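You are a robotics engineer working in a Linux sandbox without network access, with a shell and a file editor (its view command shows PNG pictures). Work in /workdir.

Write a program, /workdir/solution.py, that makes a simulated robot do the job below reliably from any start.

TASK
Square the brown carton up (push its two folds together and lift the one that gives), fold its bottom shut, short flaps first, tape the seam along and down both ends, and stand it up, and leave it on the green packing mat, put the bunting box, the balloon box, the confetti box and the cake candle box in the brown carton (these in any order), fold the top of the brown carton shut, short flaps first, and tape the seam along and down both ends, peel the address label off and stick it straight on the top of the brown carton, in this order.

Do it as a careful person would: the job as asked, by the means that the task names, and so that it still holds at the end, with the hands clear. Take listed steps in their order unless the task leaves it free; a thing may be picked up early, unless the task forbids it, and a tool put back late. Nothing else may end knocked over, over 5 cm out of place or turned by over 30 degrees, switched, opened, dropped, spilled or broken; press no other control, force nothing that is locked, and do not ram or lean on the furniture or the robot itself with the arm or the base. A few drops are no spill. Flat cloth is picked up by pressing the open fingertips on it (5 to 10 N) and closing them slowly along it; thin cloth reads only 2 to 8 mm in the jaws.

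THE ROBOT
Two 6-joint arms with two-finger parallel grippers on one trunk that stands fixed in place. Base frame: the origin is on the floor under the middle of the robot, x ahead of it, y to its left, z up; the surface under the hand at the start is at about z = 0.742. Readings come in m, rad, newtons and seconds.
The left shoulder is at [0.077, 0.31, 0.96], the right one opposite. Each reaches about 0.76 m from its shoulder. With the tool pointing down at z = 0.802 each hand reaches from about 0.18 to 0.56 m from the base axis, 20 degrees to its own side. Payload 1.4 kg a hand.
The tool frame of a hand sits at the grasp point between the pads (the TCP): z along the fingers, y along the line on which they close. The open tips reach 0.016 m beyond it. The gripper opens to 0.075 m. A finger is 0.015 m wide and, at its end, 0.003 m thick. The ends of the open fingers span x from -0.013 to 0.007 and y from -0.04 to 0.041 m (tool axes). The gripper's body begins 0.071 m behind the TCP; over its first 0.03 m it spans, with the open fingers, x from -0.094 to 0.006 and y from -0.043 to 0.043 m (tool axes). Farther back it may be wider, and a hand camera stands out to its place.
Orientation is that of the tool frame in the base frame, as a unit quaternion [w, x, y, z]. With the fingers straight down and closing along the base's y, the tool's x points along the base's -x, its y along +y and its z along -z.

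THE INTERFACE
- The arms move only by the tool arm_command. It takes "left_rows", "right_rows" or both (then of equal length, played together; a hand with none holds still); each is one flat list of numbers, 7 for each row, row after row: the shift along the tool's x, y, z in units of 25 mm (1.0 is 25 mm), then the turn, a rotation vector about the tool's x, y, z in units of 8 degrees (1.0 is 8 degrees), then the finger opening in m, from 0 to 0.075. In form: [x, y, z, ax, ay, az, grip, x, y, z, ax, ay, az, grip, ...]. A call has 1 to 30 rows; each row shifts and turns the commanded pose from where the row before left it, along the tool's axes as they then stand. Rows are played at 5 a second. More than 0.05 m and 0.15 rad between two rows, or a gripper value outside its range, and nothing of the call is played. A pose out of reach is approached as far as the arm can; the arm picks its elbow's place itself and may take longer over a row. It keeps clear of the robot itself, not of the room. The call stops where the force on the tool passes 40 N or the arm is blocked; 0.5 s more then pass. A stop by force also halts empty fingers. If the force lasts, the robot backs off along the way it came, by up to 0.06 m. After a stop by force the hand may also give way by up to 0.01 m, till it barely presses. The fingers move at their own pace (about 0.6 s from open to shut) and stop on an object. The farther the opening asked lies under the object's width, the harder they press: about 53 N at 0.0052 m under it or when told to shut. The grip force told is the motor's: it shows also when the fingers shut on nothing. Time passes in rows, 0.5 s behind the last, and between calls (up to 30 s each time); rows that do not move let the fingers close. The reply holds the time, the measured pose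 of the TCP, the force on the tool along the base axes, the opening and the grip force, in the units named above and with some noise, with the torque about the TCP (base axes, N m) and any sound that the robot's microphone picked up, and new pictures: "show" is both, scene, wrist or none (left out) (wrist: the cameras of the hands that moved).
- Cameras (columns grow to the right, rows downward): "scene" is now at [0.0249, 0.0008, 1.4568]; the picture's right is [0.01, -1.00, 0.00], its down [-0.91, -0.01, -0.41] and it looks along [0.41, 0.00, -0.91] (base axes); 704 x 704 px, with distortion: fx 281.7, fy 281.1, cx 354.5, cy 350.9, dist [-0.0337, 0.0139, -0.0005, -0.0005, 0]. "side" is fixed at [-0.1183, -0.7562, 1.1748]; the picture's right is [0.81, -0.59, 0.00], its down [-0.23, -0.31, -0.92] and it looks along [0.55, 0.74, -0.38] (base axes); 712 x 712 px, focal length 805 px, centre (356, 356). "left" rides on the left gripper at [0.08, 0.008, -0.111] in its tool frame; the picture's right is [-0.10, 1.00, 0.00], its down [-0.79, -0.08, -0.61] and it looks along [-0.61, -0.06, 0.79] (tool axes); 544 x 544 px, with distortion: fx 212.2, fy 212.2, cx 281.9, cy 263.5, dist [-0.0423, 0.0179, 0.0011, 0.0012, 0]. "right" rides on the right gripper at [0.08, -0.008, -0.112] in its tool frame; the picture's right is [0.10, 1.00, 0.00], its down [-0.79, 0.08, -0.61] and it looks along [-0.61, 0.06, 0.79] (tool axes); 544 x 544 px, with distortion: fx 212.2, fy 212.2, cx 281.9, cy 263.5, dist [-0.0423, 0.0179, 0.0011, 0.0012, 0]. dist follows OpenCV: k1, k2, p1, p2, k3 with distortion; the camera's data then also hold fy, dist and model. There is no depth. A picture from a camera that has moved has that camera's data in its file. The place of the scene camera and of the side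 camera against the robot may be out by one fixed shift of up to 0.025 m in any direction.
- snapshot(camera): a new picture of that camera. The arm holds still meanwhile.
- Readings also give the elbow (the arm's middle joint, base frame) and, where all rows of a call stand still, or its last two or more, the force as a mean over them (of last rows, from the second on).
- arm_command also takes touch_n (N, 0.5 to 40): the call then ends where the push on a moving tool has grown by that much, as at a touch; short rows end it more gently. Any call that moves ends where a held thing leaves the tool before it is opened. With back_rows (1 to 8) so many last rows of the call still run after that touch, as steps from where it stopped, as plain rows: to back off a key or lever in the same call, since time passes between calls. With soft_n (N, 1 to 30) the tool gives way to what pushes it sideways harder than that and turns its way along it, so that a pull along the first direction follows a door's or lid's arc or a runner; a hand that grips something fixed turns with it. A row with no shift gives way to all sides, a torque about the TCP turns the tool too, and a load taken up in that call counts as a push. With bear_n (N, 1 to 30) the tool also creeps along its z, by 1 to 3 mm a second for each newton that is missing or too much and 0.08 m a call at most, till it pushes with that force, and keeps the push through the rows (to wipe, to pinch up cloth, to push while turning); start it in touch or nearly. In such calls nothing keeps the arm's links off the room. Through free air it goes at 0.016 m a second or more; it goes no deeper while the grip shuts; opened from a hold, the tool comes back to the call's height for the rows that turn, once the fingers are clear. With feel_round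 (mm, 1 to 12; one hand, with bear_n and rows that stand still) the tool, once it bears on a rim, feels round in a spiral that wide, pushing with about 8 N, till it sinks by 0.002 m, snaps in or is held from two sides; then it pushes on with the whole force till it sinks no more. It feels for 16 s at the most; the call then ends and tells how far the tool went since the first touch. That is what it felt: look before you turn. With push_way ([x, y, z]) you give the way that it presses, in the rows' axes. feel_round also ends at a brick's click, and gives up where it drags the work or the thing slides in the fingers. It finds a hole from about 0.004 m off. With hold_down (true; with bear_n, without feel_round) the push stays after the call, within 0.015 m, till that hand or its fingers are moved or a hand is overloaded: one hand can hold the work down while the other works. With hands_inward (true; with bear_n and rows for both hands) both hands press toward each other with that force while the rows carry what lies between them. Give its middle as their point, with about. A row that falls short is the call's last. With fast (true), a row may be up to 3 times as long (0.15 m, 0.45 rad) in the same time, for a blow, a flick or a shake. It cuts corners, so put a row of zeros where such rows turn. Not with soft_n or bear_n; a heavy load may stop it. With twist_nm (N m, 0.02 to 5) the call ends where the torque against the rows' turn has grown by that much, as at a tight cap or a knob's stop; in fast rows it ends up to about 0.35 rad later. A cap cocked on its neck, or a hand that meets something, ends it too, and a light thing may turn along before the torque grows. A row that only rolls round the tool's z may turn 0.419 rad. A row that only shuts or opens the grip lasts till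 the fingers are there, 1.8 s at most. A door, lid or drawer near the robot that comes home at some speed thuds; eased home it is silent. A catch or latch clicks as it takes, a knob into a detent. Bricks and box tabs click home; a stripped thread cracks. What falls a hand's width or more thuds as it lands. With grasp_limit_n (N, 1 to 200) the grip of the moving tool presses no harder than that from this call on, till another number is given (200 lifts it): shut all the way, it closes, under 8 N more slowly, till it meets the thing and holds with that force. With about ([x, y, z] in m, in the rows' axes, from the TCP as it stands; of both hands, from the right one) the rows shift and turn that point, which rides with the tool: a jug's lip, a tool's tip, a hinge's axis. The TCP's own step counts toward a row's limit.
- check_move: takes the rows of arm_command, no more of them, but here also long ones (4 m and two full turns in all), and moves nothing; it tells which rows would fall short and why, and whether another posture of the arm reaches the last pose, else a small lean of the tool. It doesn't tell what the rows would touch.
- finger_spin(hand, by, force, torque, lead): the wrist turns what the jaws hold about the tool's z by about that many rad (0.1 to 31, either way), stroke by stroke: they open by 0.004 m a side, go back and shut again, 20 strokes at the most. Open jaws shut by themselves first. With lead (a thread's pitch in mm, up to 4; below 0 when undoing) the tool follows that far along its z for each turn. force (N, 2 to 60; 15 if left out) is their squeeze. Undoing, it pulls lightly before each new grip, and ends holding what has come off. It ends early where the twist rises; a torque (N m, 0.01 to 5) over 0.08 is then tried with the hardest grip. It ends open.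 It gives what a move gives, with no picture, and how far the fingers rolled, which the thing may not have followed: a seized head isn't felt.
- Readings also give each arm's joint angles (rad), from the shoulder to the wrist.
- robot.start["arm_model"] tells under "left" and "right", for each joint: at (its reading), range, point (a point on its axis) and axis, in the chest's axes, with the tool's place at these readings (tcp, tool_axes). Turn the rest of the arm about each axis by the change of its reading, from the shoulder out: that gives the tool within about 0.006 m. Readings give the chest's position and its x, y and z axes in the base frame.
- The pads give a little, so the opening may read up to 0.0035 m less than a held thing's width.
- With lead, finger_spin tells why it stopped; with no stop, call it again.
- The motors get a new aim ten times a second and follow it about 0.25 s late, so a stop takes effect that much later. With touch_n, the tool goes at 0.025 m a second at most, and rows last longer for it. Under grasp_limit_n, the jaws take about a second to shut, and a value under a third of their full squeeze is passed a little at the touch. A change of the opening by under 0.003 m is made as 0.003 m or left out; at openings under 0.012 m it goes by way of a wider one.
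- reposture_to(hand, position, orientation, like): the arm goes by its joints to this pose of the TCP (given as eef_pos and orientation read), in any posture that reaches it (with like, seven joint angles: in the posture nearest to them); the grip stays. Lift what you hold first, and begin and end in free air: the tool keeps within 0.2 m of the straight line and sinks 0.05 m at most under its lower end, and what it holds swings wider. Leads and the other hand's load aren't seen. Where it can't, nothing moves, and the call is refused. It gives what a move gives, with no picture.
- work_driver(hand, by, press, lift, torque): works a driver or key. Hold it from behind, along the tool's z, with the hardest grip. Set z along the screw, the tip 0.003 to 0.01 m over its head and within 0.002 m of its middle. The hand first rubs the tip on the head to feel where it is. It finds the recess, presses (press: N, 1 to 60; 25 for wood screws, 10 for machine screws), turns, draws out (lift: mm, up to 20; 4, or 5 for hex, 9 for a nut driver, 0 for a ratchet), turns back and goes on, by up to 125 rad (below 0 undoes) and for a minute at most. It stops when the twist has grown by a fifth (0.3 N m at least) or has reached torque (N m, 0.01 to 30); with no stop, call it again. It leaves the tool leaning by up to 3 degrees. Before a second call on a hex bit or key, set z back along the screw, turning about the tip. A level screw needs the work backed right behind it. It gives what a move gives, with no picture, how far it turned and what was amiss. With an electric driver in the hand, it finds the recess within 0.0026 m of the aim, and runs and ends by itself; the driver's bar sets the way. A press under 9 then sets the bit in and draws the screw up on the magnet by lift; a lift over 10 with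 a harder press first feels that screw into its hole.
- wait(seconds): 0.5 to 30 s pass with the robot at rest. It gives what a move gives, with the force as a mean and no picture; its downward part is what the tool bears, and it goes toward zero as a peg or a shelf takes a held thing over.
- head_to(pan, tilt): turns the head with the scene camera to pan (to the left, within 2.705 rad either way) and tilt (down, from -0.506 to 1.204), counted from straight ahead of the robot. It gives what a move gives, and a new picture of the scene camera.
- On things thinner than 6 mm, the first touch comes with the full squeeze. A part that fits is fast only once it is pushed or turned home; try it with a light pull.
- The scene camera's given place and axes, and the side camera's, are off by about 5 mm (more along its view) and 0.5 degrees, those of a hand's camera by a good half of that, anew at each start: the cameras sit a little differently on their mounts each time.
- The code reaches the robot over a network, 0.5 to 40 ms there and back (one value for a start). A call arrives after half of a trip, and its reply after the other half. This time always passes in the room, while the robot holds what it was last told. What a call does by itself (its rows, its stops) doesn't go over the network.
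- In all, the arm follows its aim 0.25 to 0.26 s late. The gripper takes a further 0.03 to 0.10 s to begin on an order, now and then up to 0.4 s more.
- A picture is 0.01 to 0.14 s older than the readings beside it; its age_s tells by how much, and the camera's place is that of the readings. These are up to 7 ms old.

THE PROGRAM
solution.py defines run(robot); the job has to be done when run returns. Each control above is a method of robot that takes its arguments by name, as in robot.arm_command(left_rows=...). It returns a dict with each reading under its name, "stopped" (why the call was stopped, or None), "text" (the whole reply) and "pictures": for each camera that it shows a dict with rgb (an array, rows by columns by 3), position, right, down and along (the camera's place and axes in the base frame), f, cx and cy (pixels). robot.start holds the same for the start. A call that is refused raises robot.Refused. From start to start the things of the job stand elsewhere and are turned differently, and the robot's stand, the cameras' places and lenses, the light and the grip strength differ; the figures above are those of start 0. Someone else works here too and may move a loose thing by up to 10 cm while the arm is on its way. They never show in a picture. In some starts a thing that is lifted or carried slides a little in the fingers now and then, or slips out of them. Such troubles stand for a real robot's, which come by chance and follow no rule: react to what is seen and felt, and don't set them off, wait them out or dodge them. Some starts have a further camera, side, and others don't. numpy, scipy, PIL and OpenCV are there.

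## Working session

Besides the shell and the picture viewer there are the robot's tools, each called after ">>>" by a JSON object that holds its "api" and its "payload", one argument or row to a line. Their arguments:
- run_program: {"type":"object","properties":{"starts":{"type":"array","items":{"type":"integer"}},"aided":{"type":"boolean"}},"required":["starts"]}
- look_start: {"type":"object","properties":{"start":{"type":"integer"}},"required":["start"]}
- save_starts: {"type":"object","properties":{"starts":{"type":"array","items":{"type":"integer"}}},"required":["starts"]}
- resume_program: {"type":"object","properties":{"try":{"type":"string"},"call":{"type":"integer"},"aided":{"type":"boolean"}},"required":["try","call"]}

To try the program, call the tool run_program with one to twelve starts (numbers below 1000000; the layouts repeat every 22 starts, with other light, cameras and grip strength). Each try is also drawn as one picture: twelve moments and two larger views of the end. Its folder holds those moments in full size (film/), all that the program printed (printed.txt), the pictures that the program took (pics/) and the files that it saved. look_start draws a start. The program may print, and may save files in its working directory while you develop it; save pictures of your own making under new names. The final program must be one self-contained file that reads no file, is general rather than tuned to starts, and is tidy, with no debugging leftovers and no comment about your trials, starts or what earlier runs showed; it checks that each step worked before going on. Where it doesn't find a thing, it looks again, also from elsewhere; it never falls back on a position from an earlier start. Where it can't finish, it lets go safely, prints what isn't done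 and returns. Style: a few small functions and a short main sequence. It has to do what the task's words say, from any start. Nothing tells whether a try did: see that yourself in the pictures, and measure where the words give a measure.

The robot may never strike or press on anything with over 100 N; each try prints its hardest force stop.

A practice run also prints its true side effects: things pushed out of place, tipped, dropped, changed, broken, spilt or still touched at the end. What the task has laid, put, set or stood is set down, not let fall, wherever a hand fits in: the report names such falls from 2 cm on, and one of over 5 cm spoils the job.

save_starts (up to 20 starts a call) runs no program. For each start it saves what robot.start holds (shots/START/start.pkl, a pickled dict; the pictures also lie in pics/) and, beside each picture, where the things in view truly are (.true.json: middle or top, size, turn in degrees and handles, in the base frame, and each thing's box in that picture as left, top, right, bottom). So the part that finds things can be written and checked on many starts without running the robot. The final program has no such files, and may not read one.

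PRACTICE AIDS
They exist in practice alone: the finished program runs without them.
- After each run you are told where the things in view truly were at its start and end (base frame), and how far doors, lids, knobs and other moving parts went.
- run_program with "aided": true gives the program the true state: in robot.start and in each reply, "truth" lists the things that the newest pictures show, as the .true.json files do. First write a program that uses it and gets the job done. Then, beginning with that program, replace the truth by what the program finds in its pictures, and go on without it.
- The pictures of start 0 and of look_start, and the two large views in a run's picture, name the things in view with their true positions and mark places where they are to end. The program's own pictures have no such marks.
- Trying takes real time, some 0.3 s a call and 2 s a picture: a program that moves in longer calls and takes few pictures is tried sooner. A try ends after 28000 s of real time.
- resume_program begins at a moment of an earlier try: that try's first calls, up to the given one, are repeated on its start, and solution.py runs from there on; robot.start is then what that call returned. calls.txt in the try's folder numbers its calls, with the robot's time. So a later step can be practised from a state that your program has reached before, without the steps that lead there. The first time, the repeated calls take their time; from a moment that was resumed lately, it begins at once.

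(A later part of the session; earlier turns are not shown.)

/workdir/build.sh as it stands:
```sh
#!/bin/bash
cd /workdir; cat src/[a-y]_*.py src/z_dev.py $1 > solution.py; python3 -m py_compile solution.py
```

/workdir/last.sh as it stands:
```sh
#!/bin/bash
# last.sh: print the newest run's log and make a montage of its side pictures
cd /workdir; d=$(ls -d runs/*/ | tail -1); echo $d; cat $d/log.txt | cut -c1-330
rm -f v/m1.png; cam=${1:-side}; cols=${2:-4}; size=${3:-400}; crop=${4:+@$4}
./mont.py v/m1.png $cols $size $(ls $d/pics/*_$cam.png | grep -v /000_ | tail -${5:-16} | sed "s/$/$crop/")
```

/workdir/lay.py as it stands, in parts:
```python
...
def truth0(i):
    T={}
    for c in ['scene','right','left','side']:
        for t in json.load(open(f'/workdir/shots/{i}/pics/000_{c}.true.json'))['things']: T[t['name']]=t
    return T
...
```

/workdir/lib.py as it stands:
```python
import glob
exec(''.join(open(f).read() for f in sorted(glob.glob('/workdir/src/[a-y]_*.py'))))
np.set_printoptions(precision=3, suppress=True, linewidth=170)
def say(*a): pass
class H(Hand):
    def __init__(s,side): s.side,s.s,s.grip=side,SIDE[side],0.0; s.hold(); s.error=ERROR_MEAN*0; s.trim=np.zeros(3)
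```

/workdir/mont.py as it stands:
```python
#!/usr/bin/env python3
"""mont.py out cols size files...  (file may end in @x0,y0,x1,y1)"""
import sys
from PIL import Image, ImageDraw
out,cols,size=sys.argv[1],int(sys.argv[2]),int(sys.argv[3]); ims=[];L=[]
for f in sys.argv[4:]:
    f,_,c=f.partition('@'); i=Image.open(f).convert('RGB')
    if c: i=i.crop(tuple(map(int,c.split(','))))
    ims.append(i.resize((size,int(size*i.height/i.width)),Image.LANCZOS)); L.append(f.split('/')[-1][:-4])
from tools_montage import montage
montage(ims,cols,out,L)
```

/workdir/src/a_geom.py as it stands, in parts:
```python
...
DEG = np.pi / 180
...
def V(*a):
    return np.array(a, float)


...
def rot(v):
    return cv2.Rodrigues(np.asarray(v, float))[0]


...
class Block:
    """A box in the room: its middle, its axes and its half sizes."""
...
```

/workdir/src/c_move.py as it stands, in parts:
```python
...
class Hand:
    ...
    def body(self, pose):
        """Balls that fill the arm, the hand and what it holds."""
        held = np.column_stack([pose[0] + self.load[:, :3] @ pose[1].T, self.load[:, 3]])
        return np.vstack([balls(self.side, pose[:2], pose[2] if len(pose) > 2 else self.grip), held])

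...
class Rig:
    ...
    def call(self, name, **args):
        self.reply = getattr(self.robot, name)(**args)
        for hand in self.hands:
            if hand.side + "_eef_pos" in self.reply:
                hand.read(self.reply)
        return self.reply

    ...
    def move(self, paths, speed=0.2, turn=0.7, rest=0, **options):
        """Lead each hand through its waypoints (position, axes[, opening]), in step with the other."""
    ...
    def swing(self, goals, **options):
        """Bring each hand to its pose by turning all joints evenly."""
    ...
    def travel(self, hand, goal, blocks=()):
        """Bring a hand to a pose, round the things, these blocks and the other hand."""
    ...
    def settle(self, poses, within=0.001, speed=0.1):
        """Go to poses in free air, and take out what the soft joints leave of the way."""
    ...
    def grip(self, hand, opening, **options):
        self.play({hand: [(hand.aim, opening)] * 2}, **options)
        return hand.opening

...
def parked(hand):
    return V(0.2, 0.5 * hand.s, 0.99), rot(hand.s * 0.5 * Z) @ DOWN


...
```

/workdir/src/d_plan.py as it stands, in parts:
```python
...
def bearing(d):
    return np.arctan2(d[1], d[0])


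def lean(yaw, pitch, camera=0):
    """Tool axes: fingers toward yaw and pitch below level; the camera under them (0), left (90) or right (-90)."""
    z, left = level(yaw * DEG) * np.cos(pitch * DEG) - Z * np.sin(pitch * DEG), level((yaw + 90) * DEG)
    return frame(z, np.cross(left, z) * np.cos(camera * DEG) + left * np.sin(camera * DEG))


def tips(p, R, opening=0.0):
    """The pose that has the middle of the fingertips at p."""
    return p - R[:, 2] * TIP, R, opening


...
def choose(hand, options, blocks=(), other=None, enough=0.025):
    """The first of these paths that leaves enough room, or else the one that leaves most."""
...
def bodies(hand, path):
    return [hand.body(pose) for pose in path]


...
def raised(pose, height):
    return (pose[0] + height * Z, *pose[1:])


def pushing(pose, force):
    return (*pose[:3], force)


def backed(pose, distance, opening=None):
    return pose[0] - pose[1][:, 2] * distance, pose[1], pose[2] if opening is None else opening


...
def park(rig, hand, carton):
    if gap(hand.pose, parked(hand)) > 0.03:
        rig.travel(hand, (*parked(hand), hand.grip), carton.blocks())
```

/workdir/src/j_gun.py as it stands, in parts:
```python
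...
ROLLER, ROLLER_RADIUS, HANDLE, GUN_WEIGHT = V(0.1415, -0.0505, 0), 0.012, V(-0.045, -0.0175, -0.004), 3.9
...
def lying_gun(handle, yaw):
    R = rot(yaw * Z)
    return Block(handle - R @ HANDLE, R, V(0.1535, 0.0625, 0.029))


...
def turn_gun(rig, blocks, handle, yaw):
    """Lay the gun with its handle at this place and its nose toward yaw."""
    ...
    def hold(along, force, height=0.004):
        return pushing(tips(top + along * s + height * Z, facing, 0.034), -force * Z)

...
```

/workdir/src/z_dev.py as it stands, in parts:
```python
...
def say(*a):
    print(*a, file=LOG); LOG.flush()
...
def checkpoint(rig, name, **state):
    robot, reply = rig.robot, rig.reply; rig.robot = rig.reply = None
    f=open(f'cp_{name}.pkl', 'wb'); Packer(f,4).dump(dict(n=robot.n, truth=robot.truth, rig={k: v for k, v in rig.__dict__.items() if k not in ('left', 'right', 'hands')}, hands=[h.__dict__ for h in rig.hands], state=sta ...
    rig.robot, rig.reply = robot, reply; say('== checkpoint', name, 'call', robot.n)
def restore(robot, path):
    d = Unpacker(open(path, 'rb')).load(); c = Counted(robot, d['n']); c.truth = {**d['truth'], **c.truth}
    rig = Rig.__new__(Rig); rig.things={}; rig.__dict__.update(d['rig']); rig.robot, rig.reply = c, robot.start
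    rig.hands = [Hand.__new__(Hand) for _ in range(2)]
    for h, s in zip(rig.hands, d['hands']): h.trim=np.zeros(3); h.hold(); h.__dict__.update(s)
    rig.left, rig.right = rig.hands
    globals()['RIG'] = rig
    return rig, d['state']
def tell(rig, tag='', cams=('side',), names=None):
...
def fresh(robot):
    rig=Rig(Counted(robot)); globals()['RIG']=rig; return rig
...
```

View /workdir/v/m1.png

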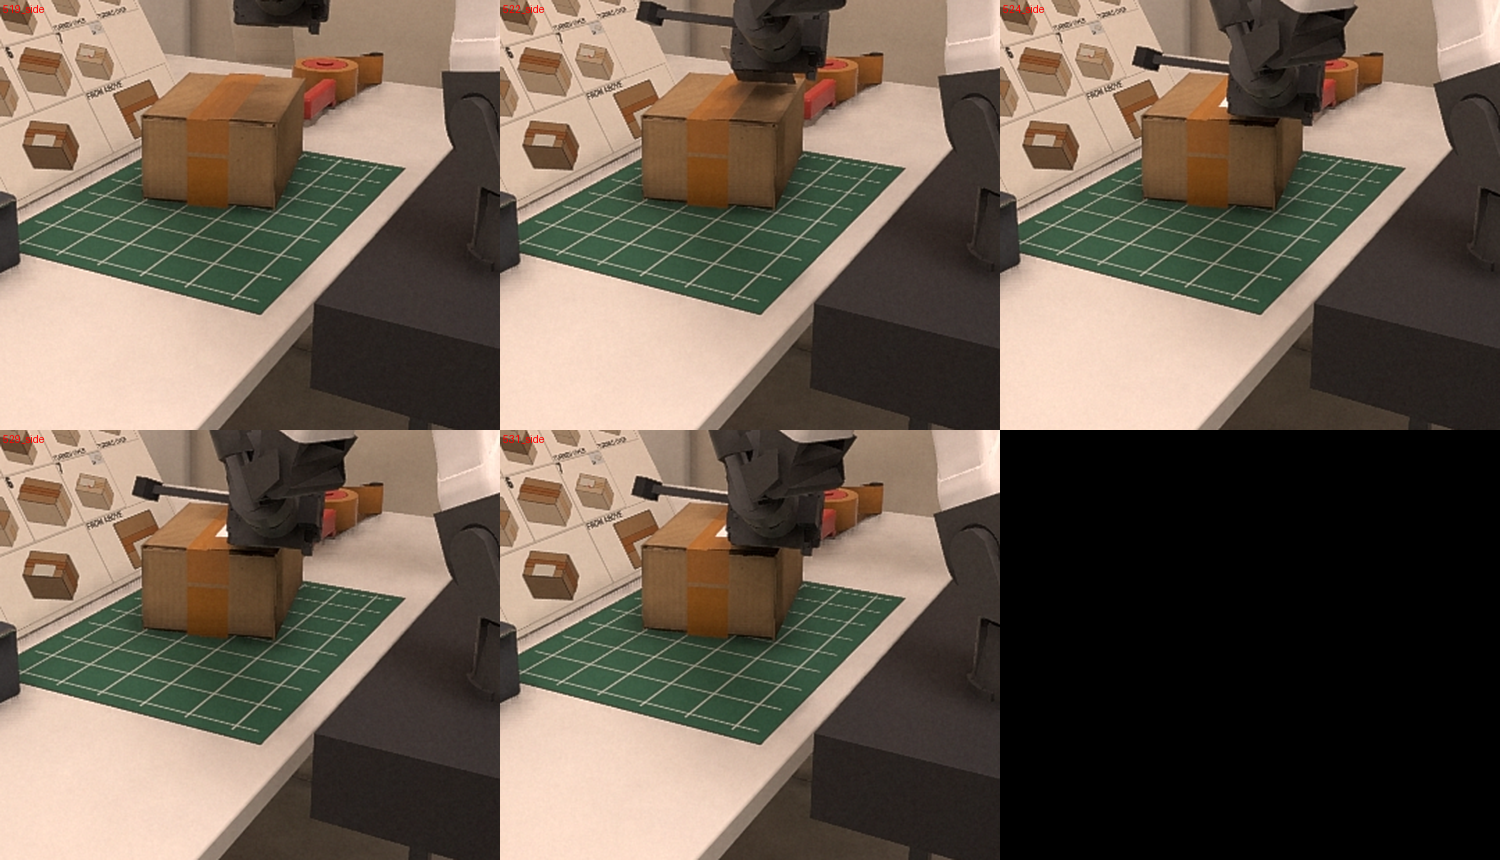

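```bash
cd /workdir && cat > src/l_label.py <<'E'


# ---------------------------------------------------------------- the label

LABEL, TAB, FREE = V(0.114, 0.076), 0.013, 0.078
LABEL_BALLS = np.array([(x, y, 0.1, 0.01) for x in (-0.03, 0.03) for y in (-0.04, 0.04)])


def label_spot(carton):
    return carton.top + 0.033 * np.cross(Z, carton.seam)


def laying(carton, pitch, camera):
    """The path that brings the pinched label down along the seam, its free end first, and then draws the fingers out."""
    s = carton.seam
    R, end = lean(bearing(-s) / DEG, pitch, camera), label_spot(carton) - s * LABEL[0] / 2
    way = [tips(end + FREE * (s * np.cos(a) + Z * np.sin(a)) - R[:, 2] * (LABEL[0] - TAB - FREE), R)
           for a in np.linspace(pitch + 30, 0, 7) * DEG]
    return [raised(way[0], 0.03), *way, (way[-1][0] + 0.03 * s, R, 0.012), (way[-1][0] + 0.045 * s + 0.03 * Z, R, 0.012)]


def peel(rig, label, camera, blocks):
    """Pinch the end of the label that stands out from the feeder, and draw the label up and off."""
    hand, onward = rig.left, label.R[:, 0]
    tab = label.p - onward * (LABEL[0] / 2 - TAB)

    def way(pitch):
        pinch = tips(tab, lean(bearing(onward) / DEG, pitch, camera), 0.03)
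        step = onward * (1 - np.cos((pitch + 10) * DEG)) + Z * np.sin((pitch + 10) * DEG)
        return [backed(pinch, 0.04), pinch, tips(tab + 0.1 * step, pinch[1]), tips(tab + 0.1 * step + 0.08 * Z, pinch[1])]

    path = choose(hand, [way(pitch) for pitch in (30, 22, 15, 8)], blocks)
    rig.travel(hand, path[0], [*blocks, label])
    rig.settle({hand: path[0]})
    rig.move({hand: path[1:2]}, speed=0.05, rest=1)
    rig.grip(hand, 0.0, grasp_limit_n=200)
    rig.move({hand: path[2:]}, speed=0.05, rest=1)
    hand.hold(LABEL_BALLS)


def stick(rig, carton, lay):
    """Lay the held label down along the path, let go of it under the other hand's fingers, and rub it down."""
    left, right = rig.hands
    s, blocks, middle = carton.seam, carton.blocks(), label_spot(carton)

    def rub(along, opening, force=5, height=0.003):
        return pushing(tips(middle + along * s + height * Z, R, opening), -force * Z)

    rig.travel(left, lay[0], blocks)
    rig.settle({left: lay[0]})
    left.hold()
    rig.move({left: lay[1:-2]}, speed=0.04, rest=1)
    tell(rig, 'laid', ('side',), NAMES)  # DEV
    R = choose(right, [[tips(middle + along * s + 0.003 * Z, lean(bearing(s) / DEG - turn, pitch), 0.05) for along in (-0.015, -0.053, 0.053)]
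                       for turn in (0, 20) for pitch in (50, 60, 40)], list(rig.things.values()), [*bodies(left, lay[-3:-1]), left.body(parked(left))],
               enough=0.012)[0][1]
    rig.travel(right, rub(-0.015, 0.05, 0, 0.03)[:3], blocks)
    rig.move({right: [rub(-0.015, 0.05, 0), rub(-0.015, 0.05), rub(-0.053, 0.05), rub(-0.015, 0.05)]}, speed=0.05, rest=1)
    rig.grip(left, 0.012)
    rig.move({left: lay[-2:]}, speed=0.04)
    tell(rig, 'away', ('side',), NAMES)  # DEV
    park(rig, left, carton)
    rig.move({right: [rub(0.053, 0.05), rub(0.053, 0.05, 0, 0.013), rub(0.053, 0.016, 0, 0.013), rub(0.053, 0.016, 0),
                      rub(0.053, 0.016), rub(-0.053, 0.016), rub(-0.053, 0.016, 0, 0.04)]}, speed=0.05)


def put_label(rig, carton, label):
    lay = choose(rig.left, [laying(carton, pitch, camera) for pitch in (25, 30, 35, 40) for camera in (-90, 90)], list(rig.things.values()))
    peel(rig, label, 90 * np.sign(lay[0][1][2, 1] * lean(0, 30, 90)[2, 1]), carton.blocks())
    stick(rig, carton, lay)
E
cat > e34.py <<'E'
NAMES=('address label','brown carton')
def experiment(robot):
    rig,st=restore(robot,'/workdir/runs/065_start7/cp_taped.pkl'); L,R=rig.hands; c=st['c']; m=rig.mat
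    label=Block(V(0.562,0.345,0.8155),rot(-8*DEG*Z),V(0.057,0.038,0))
    park(rig,R,c)
    put_label(rig,c,label)
    park(rig,R,c); tell(rig,'end',('side','scene'),NAMES); say(c.top,c.seam)
    g=rig.things['gun']; home=lying_gun(V(0.564,-0.331,0.769)+rot(14*DEG*Z)@HANDLE,14*DEG)
    turn_gun(rig,c.blocks(),home.p+home.R@HANDLE,14*DEG); park(rig,R,c); tell(rig,'end',('side','scene'),('red tape gun',))
    checkpoint(rig,'done',c=c)
E
./build.sh e34.py && ./dry.py
```

```text
   choose left 0.092 [ 0.224 -0.878 -0.423] [-0.969 -0.247 -0.   ] 
   choose left 0.079 [ 0.858 -0.121 -0.5  ] [-0.139 -0.99  -0.   ] 
   choose right 0.059 [-0.159  0.623 -0.766] [ 0.189 -0.742 -0.643] 
   choose right 0.051 [ 0. -0. -1.] [-0.087  0.996 -0.   ] 
   gun grip 0.0
== checkpoint done call 451
```

>>> {"api": "resume_program", "payload": {
  "try": "065_start7",
  "call": 420,
  "aided": true
}}

```text
start 7: the program ran to its end; ended at 810 s after 35 calls; force stops 0; side effects: none; picture: runs/068_start7/film.png
truly, at the start (base frame, m): brown carton middle [0.454, 0.11, 0.744], turned -88.0 degrees; green packing mat top [0.435, 0.05, 0.742], turned -90.0 degrees; bunting box middle [0.458, 0.515, 0.755], turned 44.0 degrees; brown carton inside top [0.41, 0.109, 0.82], turned -88.0 degrees; balloon box middle [0.323, -0.36, 0.758], turned -169.0 degrees; confetti box middle [0.325, -0.263, 0.757], turned -109.0 degrees; cake candle box middle [0.379, 0.318, 0.751], turned 25.0 degrees; address label middle [0.562, 0.345, 0.816], turned -98.0 degrees; brown carton back bottom flap middle [0.37, -0.042, 0.753], turned to 0.0 degrees (shut 90.0, open 0.0); brown carton left bottom flap middle [0.369, 0.138, 0.75], turned to 0.0 degrees (shut 90.0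, open 0.0); brown carton right bottom flap middle [0.374, -0.072, 0.746], turned to -0.0 degrees (shut 90.0, open 0.0); brown carton front bottom flap middle [0.366, 0.107, 0.744], turned to 0.0 degrees (shut 90.0, open 0.0); brown carton left wall middle [0.454, 0.14, 0.75], turned to 2.0 degrees (shut 90.0, open 0.0); brown carton back wall middle [0.459, -0.04, 0.753], turned to 178.0 degrees (shut 90.0, open 0.0); brown carton left top flap middle [0.539, 0.142, 0.75], turned to 0.0 degrees (shut 90.0, open 0.0); label feeder middle [0.588, 0.341, 0.777], turned -98.0 degrees
truly, at the end (base frame, m): brown carton middle [0.535, -0.015, 0.794], turned -75.0 degrees; green packing mat top [0.435, 0.05, 0.742], turned -90.0 degrees; address label middle [0.43, -0.044, 0.847], turned -164.0 degrees
truly, parts that move: brown carton back bottom flap turns from 90 (shut) to 0 (open) degrees: 0 at the start, 0 to 90 on the way, 90 at the end; brown carton left bottom flap turns from 90 (shut) to 0 (open) degrees: 0 at the start, 0 to 0 on the way, 0 at the end; brown carton right bottom flap turns from 90 (shut) to 0 (open) degrees: -0 at the start, -0 to -0 on the way, -0 at the end; brown carton front bottom flap turns from 90 (shut) to 0 (open) degrees: 0 at the start, 0 to 90 on the way, 90 at the end; brown carton left wall turns from 90 (shut) to 0 (open) degrees: 2 at the start, 2 to 87.4 on the way, 87.4 at the end; brown carton back wall turns from 90 (shut) to 0 (open) degrees: 178 at the start, 92.6 to 178 on the way, 92.6 at the end; brown carton left top flap turns from 90 (shut) to 0 (open) degrees: 0 at the start, 0 to 90 on the way, 90 at the end; brown carton right wall turns from 90 (shut) to 0 (open) degrees: 87.4 at the start, 87.4 to 87.4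 on the way, 87.4 at the end
```

```bash
cd /workdir && ./last.sh side 4 450 200,250,560,560 | cut -c1-250
```

```text
runs/068_start7/
   choose left 0.092 [ 0.224 -0.878 -0.423] [-0.969 -0.247 -0.   ] 
   choose left 0.079 [ 0.858 -0.121 -0.5  ] [-0.139 -0.99  -0.   ] 
[432] laid L [0.422 0.011 0.865] [0. 1. 2.] R [ 0.203 -0.5    0.988] [-0. -1. -0.] C [0.538, -0.013, 0.794] y-76.0 t90 address label [0.434, -0.045, 0.847] y-165.0 t0 bB=90 bT=90 fB=90 fT=90 lT=90 lwall=87 rT=90 rwall=87
   choose right 0.059 [-0.159  0.623 -0.766] [ 0.189 -0.742 -0.643] 
[437] away L [0.411 0.054 0.893] [ 2. -0. -1.] R [ 0.444 -0.077  0.862] [ 1. -8. 17.] C [0.538, -0.013, 0.794] y-76.0 t90 address label [0.433, -0.045, 0.847] y-165.0 t0 bB=90 bT=90 fB=90 fT=90 lT=90 lwall=87 rT=90 rwall=87
[442] end L [0.204 0.5   0.99 ] [ 0.  0. -0.] R [ 0.202 -0.5    0.988] [1. 0. 1.] C [0.535, -0.015, 0.794] y-75.0 t90 address label [0.43, -0.044, 0.847] y-164.0 t0
[ 0.464 -0.035  0.846] [-0.247  0.969 -0.   ]
   choose right 0.051 [ 0. -0. -1.] [-0.087  0.996 -0.   ] 
   gun grip 0.0218
[455] end L [0.204 0.5   0.99 ] [-0.  0.  0.] R [ 0.2   -0.498  0.988] [ 0. -0.  0.] 
== checkpoint done call 455
```

View /workdir/v/m1.png

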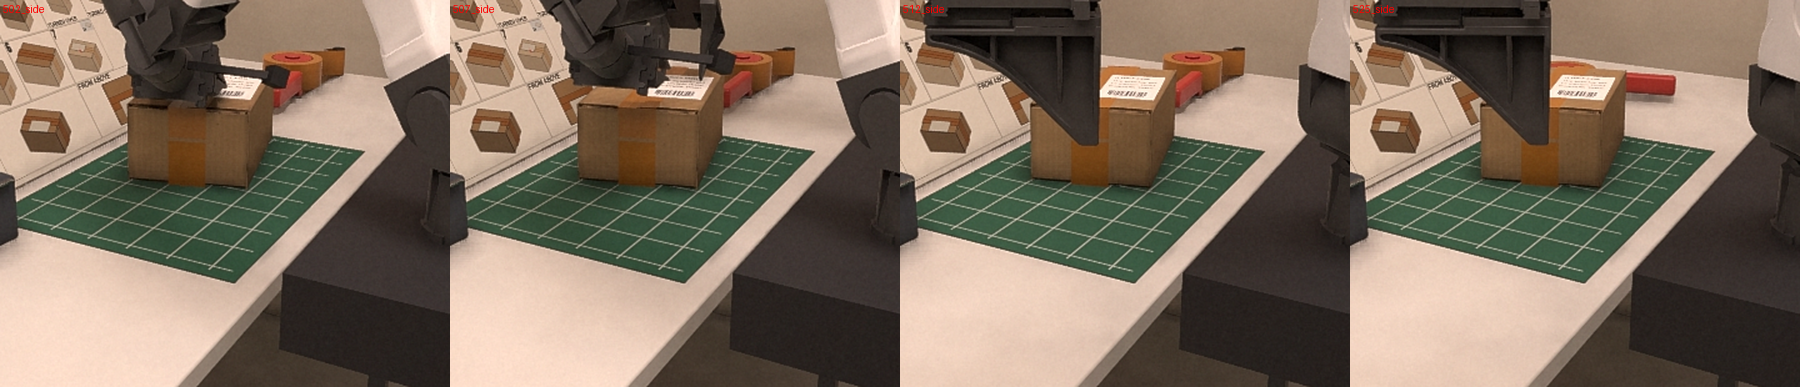

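```bash
cd /workdir; for f in e17 e19 e20 e28 e29 e31 e32; do echo "## $f"; cat $f.py; done; echo; grep -n "def \|^class " vis0.py; grep -ln "calibrate" e*.py
```

```text
## e17
def experiment(robot):
    rig,st=restore(robot,'/workdir/runs/006_start7/cp_cal.pkl'); L,R=rig.hands; T=rig.robot.truth
    rig.things=dict(enumerate(truth_blocks(T,(0.57,-0.35,14))))
    C,u,v=flat(T); c=Carton(C+BOARD*Z,np.column_stack([u,v,Z])); m=rig.mat
    raise_flap(rig,c); c.flaps['back',BOTTOM]=-32*DEG; c=flatten(true_carton(rig,c))
    goal=c.but(p=V(0.48,m[1]+0.075,c.p[2]),R=LYING); shift(rig,c,goal); c=flatten(true_carton(rig,goal))
    fold_walls(rig,c,88*DEG); c=flatten(true_carton(rig,c.but(skew=31*DEG)))
    goal=c.but(p=V(0.47,m[1]-0.03,c.p[2]),R=LYING); shift(rig,c,goal); c=flatten(true_carton(rig,goal))
    checkpoint(rig,'half',c=c)
    fold_walls(rig,c,147*DEG); c=flatten(true_carton(rig,c.but(skew=89*DEG)))
    checkpoint(rig,'square',c=c)
    goal=c.placed(V(0.47,m[1]-0.02,0.8685),np.column_stack([-Y,-Z,X]))
    carry(rig,c,goal,90*DEG); c=true_carton(rig,goal)
    checkpoint(rig,'bottomup',c=c)
## e19
def experiment(robot):
    global HOOK
    rig,st=restore(robot,'/workdir/runs/036_start7/cp_square.pkl'); L,R=rig.hands; c=st['c']; m=rig.mat
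    rig.things['board']=Block(V(0.70,0,0.85),rot(Y*25*DEG),V(0.02,0.22,0.15))
    goal=c.placed(V(0.47,-0.05,0.8685),standing(105*DEG,BOTTOM))
    def HOOK(rig,paths):
        for h,p in paths.items():
            for n in range(3,len(p)-3,2): rig.move({h:p[n:n+2]},speed=0.08,turn=0.4); tell(rig,'step')
            del p[3:-3]
    upend(rig,c,goal); c=flatten(true_carton(rig,goal))
    checkpoint(rig,'bottomup',c=c)
    fold_short(rig,c); g=c.but(skew=90*DEG); g.flaps['left',-1]=g.flaps['right',-1]=80*DEG; c=flatten(true_carton(rig,g))
    checkpoint(rig,'short',c=c)
    fold_long(rig,c); g=c.but(); g.flaps['front',-1]=g.flaps['back',-1]=90*DEG; c=flatten(true_carton(rig,g))
    checkpoint(rig,'long',c=c)
## e20
def experiment(robot):
    global HOOK
    rig,st=restore(robot,'/workdir/runs/036_start7/cp_square.pkl'); L,R=rig.hands; c=st['c']; m=rig.mat
    rig.things['board']=Block(V(0.70,0,0.85),rot(Y*25*DEG),V(0.02,0.22,0.15))
    goal=c.placed(V(0.48,-0.05,0.8685),standing(105*DEG,BOTTOM))
    def HOOK(rig,paths):
        for k in (1,2):
          for dz in (0,0.005,0.01,0.02,0.03,0):
            rig.move({h:[pushing(raised(p[1],dz),p[1][3]*k)] for h,p in paths.items()},speed=0.03,rest=3); T=tell(rig,'k%d dz %.3f'%(k,dz)); say('      ',L.force,R.force,[(n[13:],t['centre']) for n,t in T.items() if 'wall' in n])
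    carry(rig,c,goal,90*DEG)
## e28
def experiment(robot):
    global STEP
    rig,st=restore(robot,'/workdir/runs/049_start7/cp_long.pkl'); L,R=rig.hands; c=st['c']; m=rig.mat
    rig.things={k:b for k,b in rig.things.items() if b.half[0]<0.15 or k=='board'}
    rig.things['gun']=g=Block(V(0.564,-0.331,0.769),rot(14*DEG*Z),V(0.1535,0.0625,0.029)); h=g.p+g.R@HANDLE
    turn_gun(rig,c.blocks(),V(0.47,-0.38,h[2]),-85*DEG)
    tape(rig,c); c=flatten(true_carton(rig,c)); say(rig.robot.now.get('red tape gun'),rig.things['gun'].p)
    checkpoint(rig,'taped',c=c)
    g=c.placed(V(0.51,-0.02,m[2]+WIDE/2+BOARD),rot(Y*np.pi/2)@standing(90*DEG,BOTTOM)); say(g.R,c.R)
    STEP=3
    lay_over(rig,c,g); STEP=0
    c=flatten(true_carton(rig,g)); checkpoint(rig,'lying',c=c); say(c.middle,g.middle)
    g=c.placed(V(0.47,-0.04,m[2]+TALL/2+BOARD/2),rot(15*DEG*Z)@rot(Y*np.pi)@standing(90*DEG,BOTTOM))
    upend(rig,c,g)
    c=flatten(true_carton(rig,g)); checkpoint(rig,'upright',c=c); say(c.middle,g.middle,c.R)
## e29
def experiment(robot):
    global STEP
    rig,st=restore(robot,'/workdir/runs/061_start7/cp_lying.pkl'); L,R=rig.hands; c=st['c']; m=rig.mat
    g=c.placed(V(0.47,-0.04,m[2]+TALL/2+BOARD/2),rot(15*DEG*Z)@rot(Y*np.pi)@standing(90*DEG,BOTTOM))
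    STEP=3
    upend(rig,c,g)
    c=flatten(true_carton(rig,g)); checkpoint(rig,'upright',c=c); say(c.middle,g.middle,c.R)
## e31
def true_box(T,n):
    t=T[n]; sz=V(*t['size']); return Block(t['centre'],rot(Z*(t['yaw']+(90 if sz[0]<sz[1] else 0))*DEG),BOXES[n]/2)
def experiment(robot):
    global STEP
    rig,st=restore(robot,'/workdir/runs/062_start7/cp_upright.pkl'); L,R=rig.hands; c=st['c']; m=rig.mat
    rig.things={k:b for k,b in rig.things.items() if isinstance(k,str) or b.half.max()>0.055}; say(list(rig.things))
    for n in BOXES: rig.things[n]=true_box(rig.robot.truth,n)
    stowed=[]; g=c.placed(V(0.44,0,c.middle[2]),rot(-15*DEG*Z)@c.R); slide(rig,c,g); c=flatten(true_carton(rig,g))
    for n,h,row in zip(BOXES,(L,L,R,R),(1,-1,1,-1)):
        park(rig,rig.other(h),c)
        stowed.append(stow(rig,c,h,n,row,stowed)); c=flatten(true_carton(rig,c)); say(c.middle,stowed[-1].p,rig.robot.truth[n])
    park(rig,R,c); true_carton(rig,c); say([rig.robot.truth[n] for n in BOXES])
    checkpoint(rig,'loaded',c=c)
## e32
def experiment(robot):
    global STEP
    rig,st=restore(robot,'/workdir/runs/063_start7/cp_loaded.pkl'); L,R=rig.hands; c=st['c']; m=rig.mat
    def see(g): return flatten(true_carton(rig,g))
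    g=c.placed(V(0.46,-0.04,c.middle[2]),rot(15*DEG*Z)@c.R); slide(rig,c,g); c=see(g)
    fold_right(rig,c); c=see(c.folded(c.facing(-c.seam),72*DEG)); checkpoint(rig,'one',c=c)
    fold_left(rig,c); c=see(c.folded(c.facing(c.seam),72*DEG)); checkpoint(rig,'two',c=c)
    c=see(tuck(rig,c)); checkpoint(rig,'tucked',c=c)
    c=see(fold_long(rig,c)); checkpoint(rig,'long',c=c)
    tape(rig,c); c=see(c); checkpoint(rig,'taped',c=c)

3:def balance(rgb):
7:def sample(img,uv):
10:def mat_green(a):
13:def mat_model(step=0.0125):
27:def moved(cam,x,piv):
29:def fit_mat(cam,mat,piv,sig=(0.01,4*deg),coarse=True):
35:        def near(u):
39:        def res(x):
54:        def res(x):
e5.py
```

```bash
cd /workdir; cat e5.py; echo; cat runs/036_start7/log.txt | cut -c1-220 | head -30; cat > k11.py <<'E'
from lib import *
from lay import truth0
import pickle
for i in range(22):
    T=truth0(i); m=T['green packing mat']['top']; f=lambda n:('(%.2f %.2f %4d)'%(T[n]['centre'][0],T[n]['centre'][1],T[n]['yaw']) if n in T else '       -        ')
    print('%2d'%i,'m(%.3f %.2f)'%(m[0],m[1]),*[f(n) for n in ('brown carton','bunting box','cake candle box','balloon box','confetti box','red tape gun','leaflet')])
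E
python3 k11.py
```

```text
def experiment(robot):
    rig=fresh(robot); L,R=rig.hands; T=rig.robot.truth
    if DRY: T.update(__import__('lay').truth0(18))
    rig.mat=V(*T['green packing mat']['top'])
    rig.swing({h:parked(h) for h in rig.hands})
    if not DRY: calibrate(rig)
    checkpoint(rig,'cal')
    C,u,v=flat(T); say(C,u,v)
    RL=lean(-70,24,-90); RR=lean(60,60,0)
    e=C+0.07*u+0.1265*v+0.0065*Z; far=C+0.075*u-0.1305*v+0.002*Z
    chk(L,low(e,RL)); chk(R,tip(far,RR))
    rig.swing({L:low(e+0.02*v+0.1*Z,RL),R:tip(far-0.02*v+0.08*Z,RR)})
    rig.move({L:[low(e+0.02*v,RL)],R:[tip(far-0.02*v,RR)]},speed=0.08,rest=1)
    rig.move({R:[tip(far,RR)]},speed=0.03,rest=1); tell(rig,'before',('side','left'))
    for k in (0.005,0.015,0.03,0.045,0.06):
        rig.move({L:[low(e-k*v,RL)]},speed=0.02,rest=2); tell(rig,'in %.3f'%k,('side','left'))
    checkpoint(rig,'in',e=e,RL=RL)
    rig.move({L:[low(e+0.02*v,RL)]},speed=0.04,rest=2); tell(rig,'out',('side','left'))

   choose right 0.022 [ 0.78  -0.11  -0.616] [-0.139 -0.99  -0.   ]
   choose left 0.022 [-0.285 -0.647 -0.707] [ 0.285  0.647 -0.707]
[35] see L [0.44  0.084 0.826] [ 0.  1. -0.] R [0.356 0.018 0.872] [ 0.  1. -0.] C [0.455, 0.11, 0.744] y-88.0 t0 bB=-32 lwall=2
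   choose left 0.016 [ 0.788  0.365 -0.497] [-0.317  0.931  0.181]
   choose right 0.010 [ 0.807 -0.319 -0.497] [-0.263 -0.948  0.181]
   pinch 0.0028
[44] see L [0.346 0.009 0.803] [0. 0. 0.] R [ 0.199 -0.5    0.987] [ 1. -1. -1.] C [0.479, 0.125, 0.744] y-90.0 t0 bB=-32 lwall=2
   choose left 0.010 [ 0.74  -0.27  -0.616] [ 0.343  0.94  -0.   ]
   choose right 0.021 [ 0.     0.643 -0.766] [-1.     0.001 -0.   ]
[50] folded L [0.367 0.061 0.753] [-4. -0. 17.] R [0.478 0.003 0.896] [ 3. -1.  0.] C [0.477, 0.129, 0.744] y-89.0 t0 bB=-32 rwall=87
[54] see L [0.328 0.069 0.79 ] [ 0. -1. -1.] R [ 0.478 -0.171  0.79 ] [-1.  0.  0.] C [0.477, 0.129, 0.744] y-89.0 t0 bB=-32 lwall=31 rwall=31
   choose left 0.071 [ 0.851  0.02  -0.525] [-0.024  1.    -0.   ]
   choose right 0.071 [ 0.851  0.02  -0.525] [ 0.024 -1.     0.   ]
   pinch 0.0028
[63] see L [ 0.335 -0.06   0.876] [ 0. -2. -1.] R [ 0.199 -0.5    0.99 ] [-0. -0. -0.] C [0.47, 0.019, 0.744] y-90.0 t0 bB=-31 lwall=31 rwall=31
== checkpoint half call 63
   choose left 0.005 [ 0.713 -0.336 -0.616] [ 0.426  0.905 -0.   ]
   choose right 0.015 [ 0.003  0.766 -0.643] [-1.     0.004  0.   ]
[70] folded L [0.358 0.066 0.752] [ 1.  1. 13.] R [0.472 0.009 0.851] [  2. -16.  16.] C [0.478, 0.029, 0.744] y-88.0 t0 bB=-31 fT=1 rwall=135
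[74] see L [0.323 0.077 0.791] [-1. -1. -2.] R [ 0.47  -0.188  0.885] [-0.  0.  1.] C [0.478, 0.029, 0.744] y-88.0 t0 bB=-31 lwall=79 rwall=79
== checkpoint square call 74
   choose left 0.011 [ 0.522 -0.837 -0.164] [-0.853 -0.513 -0.095]
   choose right 0.002 [ 0.433  0.85  -0.301] [-0.555  0.515  0.653]
   [77] stop: stopped in row 14 (right hand): the force on the tool passed its limit at 40 N (the readings are from after the stop); the commanded pose is now the m
Traceback (most recent call last):
  File "solution.py", line 845, in run
    try: experiment(robot)
         ~~~~~~~~~~^^^^^^^
  File "solution.py", line 927, in experiment
    carry(rig,c,goal,90*DEG); c=true_carton(rig,goal)
10 m(0.535 -0.05) (0.52 0.04  -82) (0.46 0.35   47) (0.51 0.23 -103) (0.46 -0.31  100) (0.44 -0.45  -80)        -                -        
11 m(0.535 0.05) (0.48 0.11  -99) (0.56 0.52  -88) (0.51 0.38   56) (0.42 -0.21  173) (0.41 -0.39 -158)        -                -        
12 m(0.485 0.10) (0.53 0.13 -104) (0.49 0.47    9) (0.36 0.47  -39) (0.38 -0.16  -94) (0.35 -0.27    5)        -                -        
13 m(0.485 0.10) (0.51 0.07  -54) (0.34 0.38 -166) (0.44 0.37  138) (0.38 -0.19 -129) (0.38 -0.37 -128)        -                -        
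14 m(0.485 0.05) (0.47 0.07  -99) (0.40 0.41 -124) (0.56 0.43 -167) (0.39 -0.25  121) (0.39 -0.35  -24)        -                -        
15 m(0.485 0.05) (0.51 0.12 -122) (0.38 0.35  -53) (0.51 0.33 -150) (0.39 -0.22 -117) (0.41 -0.34  170)        -                -        
16 m(0.485 -0.10) (0.48 -0.10  -97) (0.42 0.32    7) (0.47 0.13   28) (0.41 -0.39  -73) (0.44 -0.48  177)        -                -        
17 m(0.485 0.10) (0.55 0.19  -90) (0.42 0.45   89) (0.38 0.36  -85) (0.36 -0.17 -145) (0.40 -0.28   14)        -                -        
18 m(0.435 0.00) (0.41 -0.00   -1) (0.44 0.45   96) (0.36 0.33  117) (0.34 -0.31   85) (0.33 -0.42  -65) (0.57 -0.39   29)        -        
19 m(0.435 -0.05) (0.43 -0.01  -46) (0.42 0.26  160) (0.31 0.32 -127) (0.32 -0.30   32) (0.35 -0.48   10)        -                -        
20 m(0.485 0.00) (0.50 0.03 -100) (0.46 0.40  149) (0.35 0.30  -82) (0.33 -0.27   11) (0.38 -0.39 -134)        -                -        
21 m(0.485 0.05) (0.43 0.13  -69) (0.42 0.37 -150) (0.53 0.41 -172) (0.39 -0.25    7) (0.38 -0.39   83)        -                -        
```

View /workdir/v/lay.png

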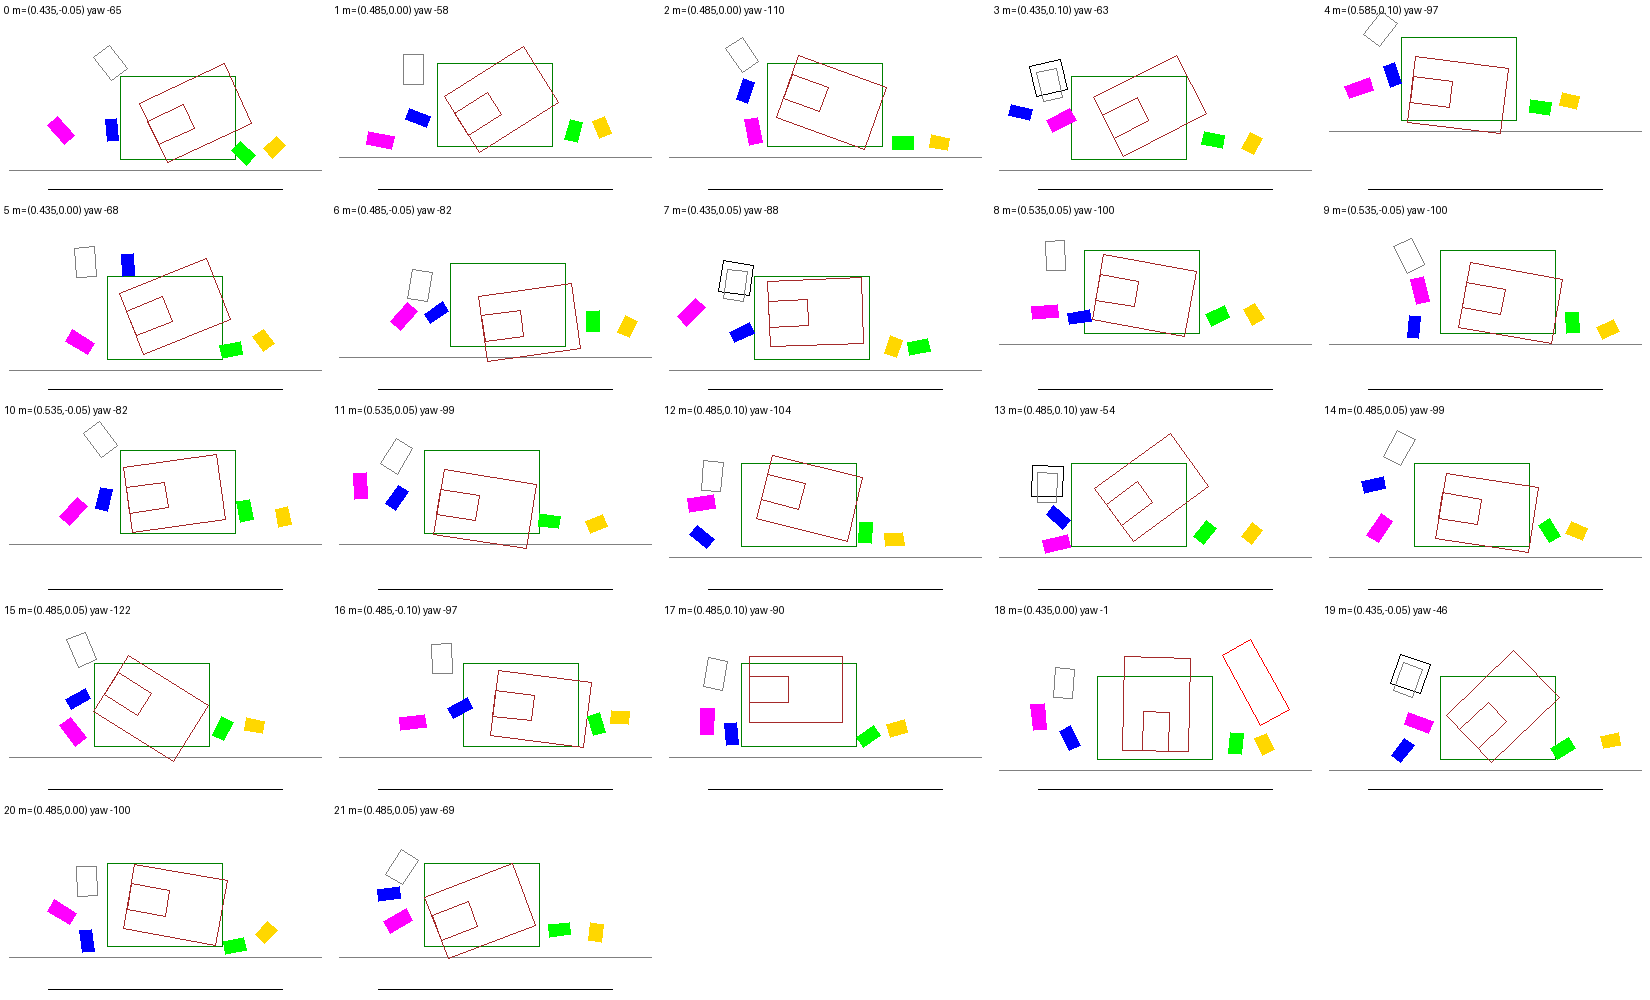

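```bash
cd /workdir && f=$(grep -ln survey e*.py | head -1); echo $f; cat $f; ./build.sh $f; ls runs/025_start0 runs/025_start0/pics
```

```text
e9.py
def experiment(robot):
    rig=fresh(robot); L,R=rig.hands
    rig.swing({h:(V(0.16,0.56*h.s,1.0),rot(h.s*0.9*Z)@DOWN) for h in rig.hands})
    r=rig.call('snapshot',camera='scene'); shots=[r['pictures']['scene']]
    r=rig.call('head_to',pan=0.0,tilt=0.95); shots.append(r['pictures']['scene'])
    pickle.dump(dict(truth=rig.robot.truth,shots=shots),open('survey.pkl','wb'))
runs/025_start0:
calls.txt
film
film.png
log.txt
pics
printed.txt
solution.py
survey.pkl

runs/025_start0/pics:
000_left.json
000_left.png
000_right.json
000_right.png
000_scene.json
000_scene.png
000_side.json
000_side.png
002_scene.json
002_scene.png
003_scene.json
003_scene.png
```

```bash
cd /workdir && cat > e9.py <<'E'
def experiment(robot):
    rig=fresh(robot); L,R=rig.hands
    rig.swing({h:parked(h) for h in rig.hands})
    r=rig.call('snapshot',camera='scene'); shots=[r['pictures']['scene']]
    r=rig.call('head_to',pan=0.0,tilt=0.45); shots.append(r['pictures']['scene'])
    pickle.dump(dict(truth=rig.robot.truth,shots=shots),open('survey.pkl','wb'))
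E
./build.sh e9.py
```

```text
(no output)
```

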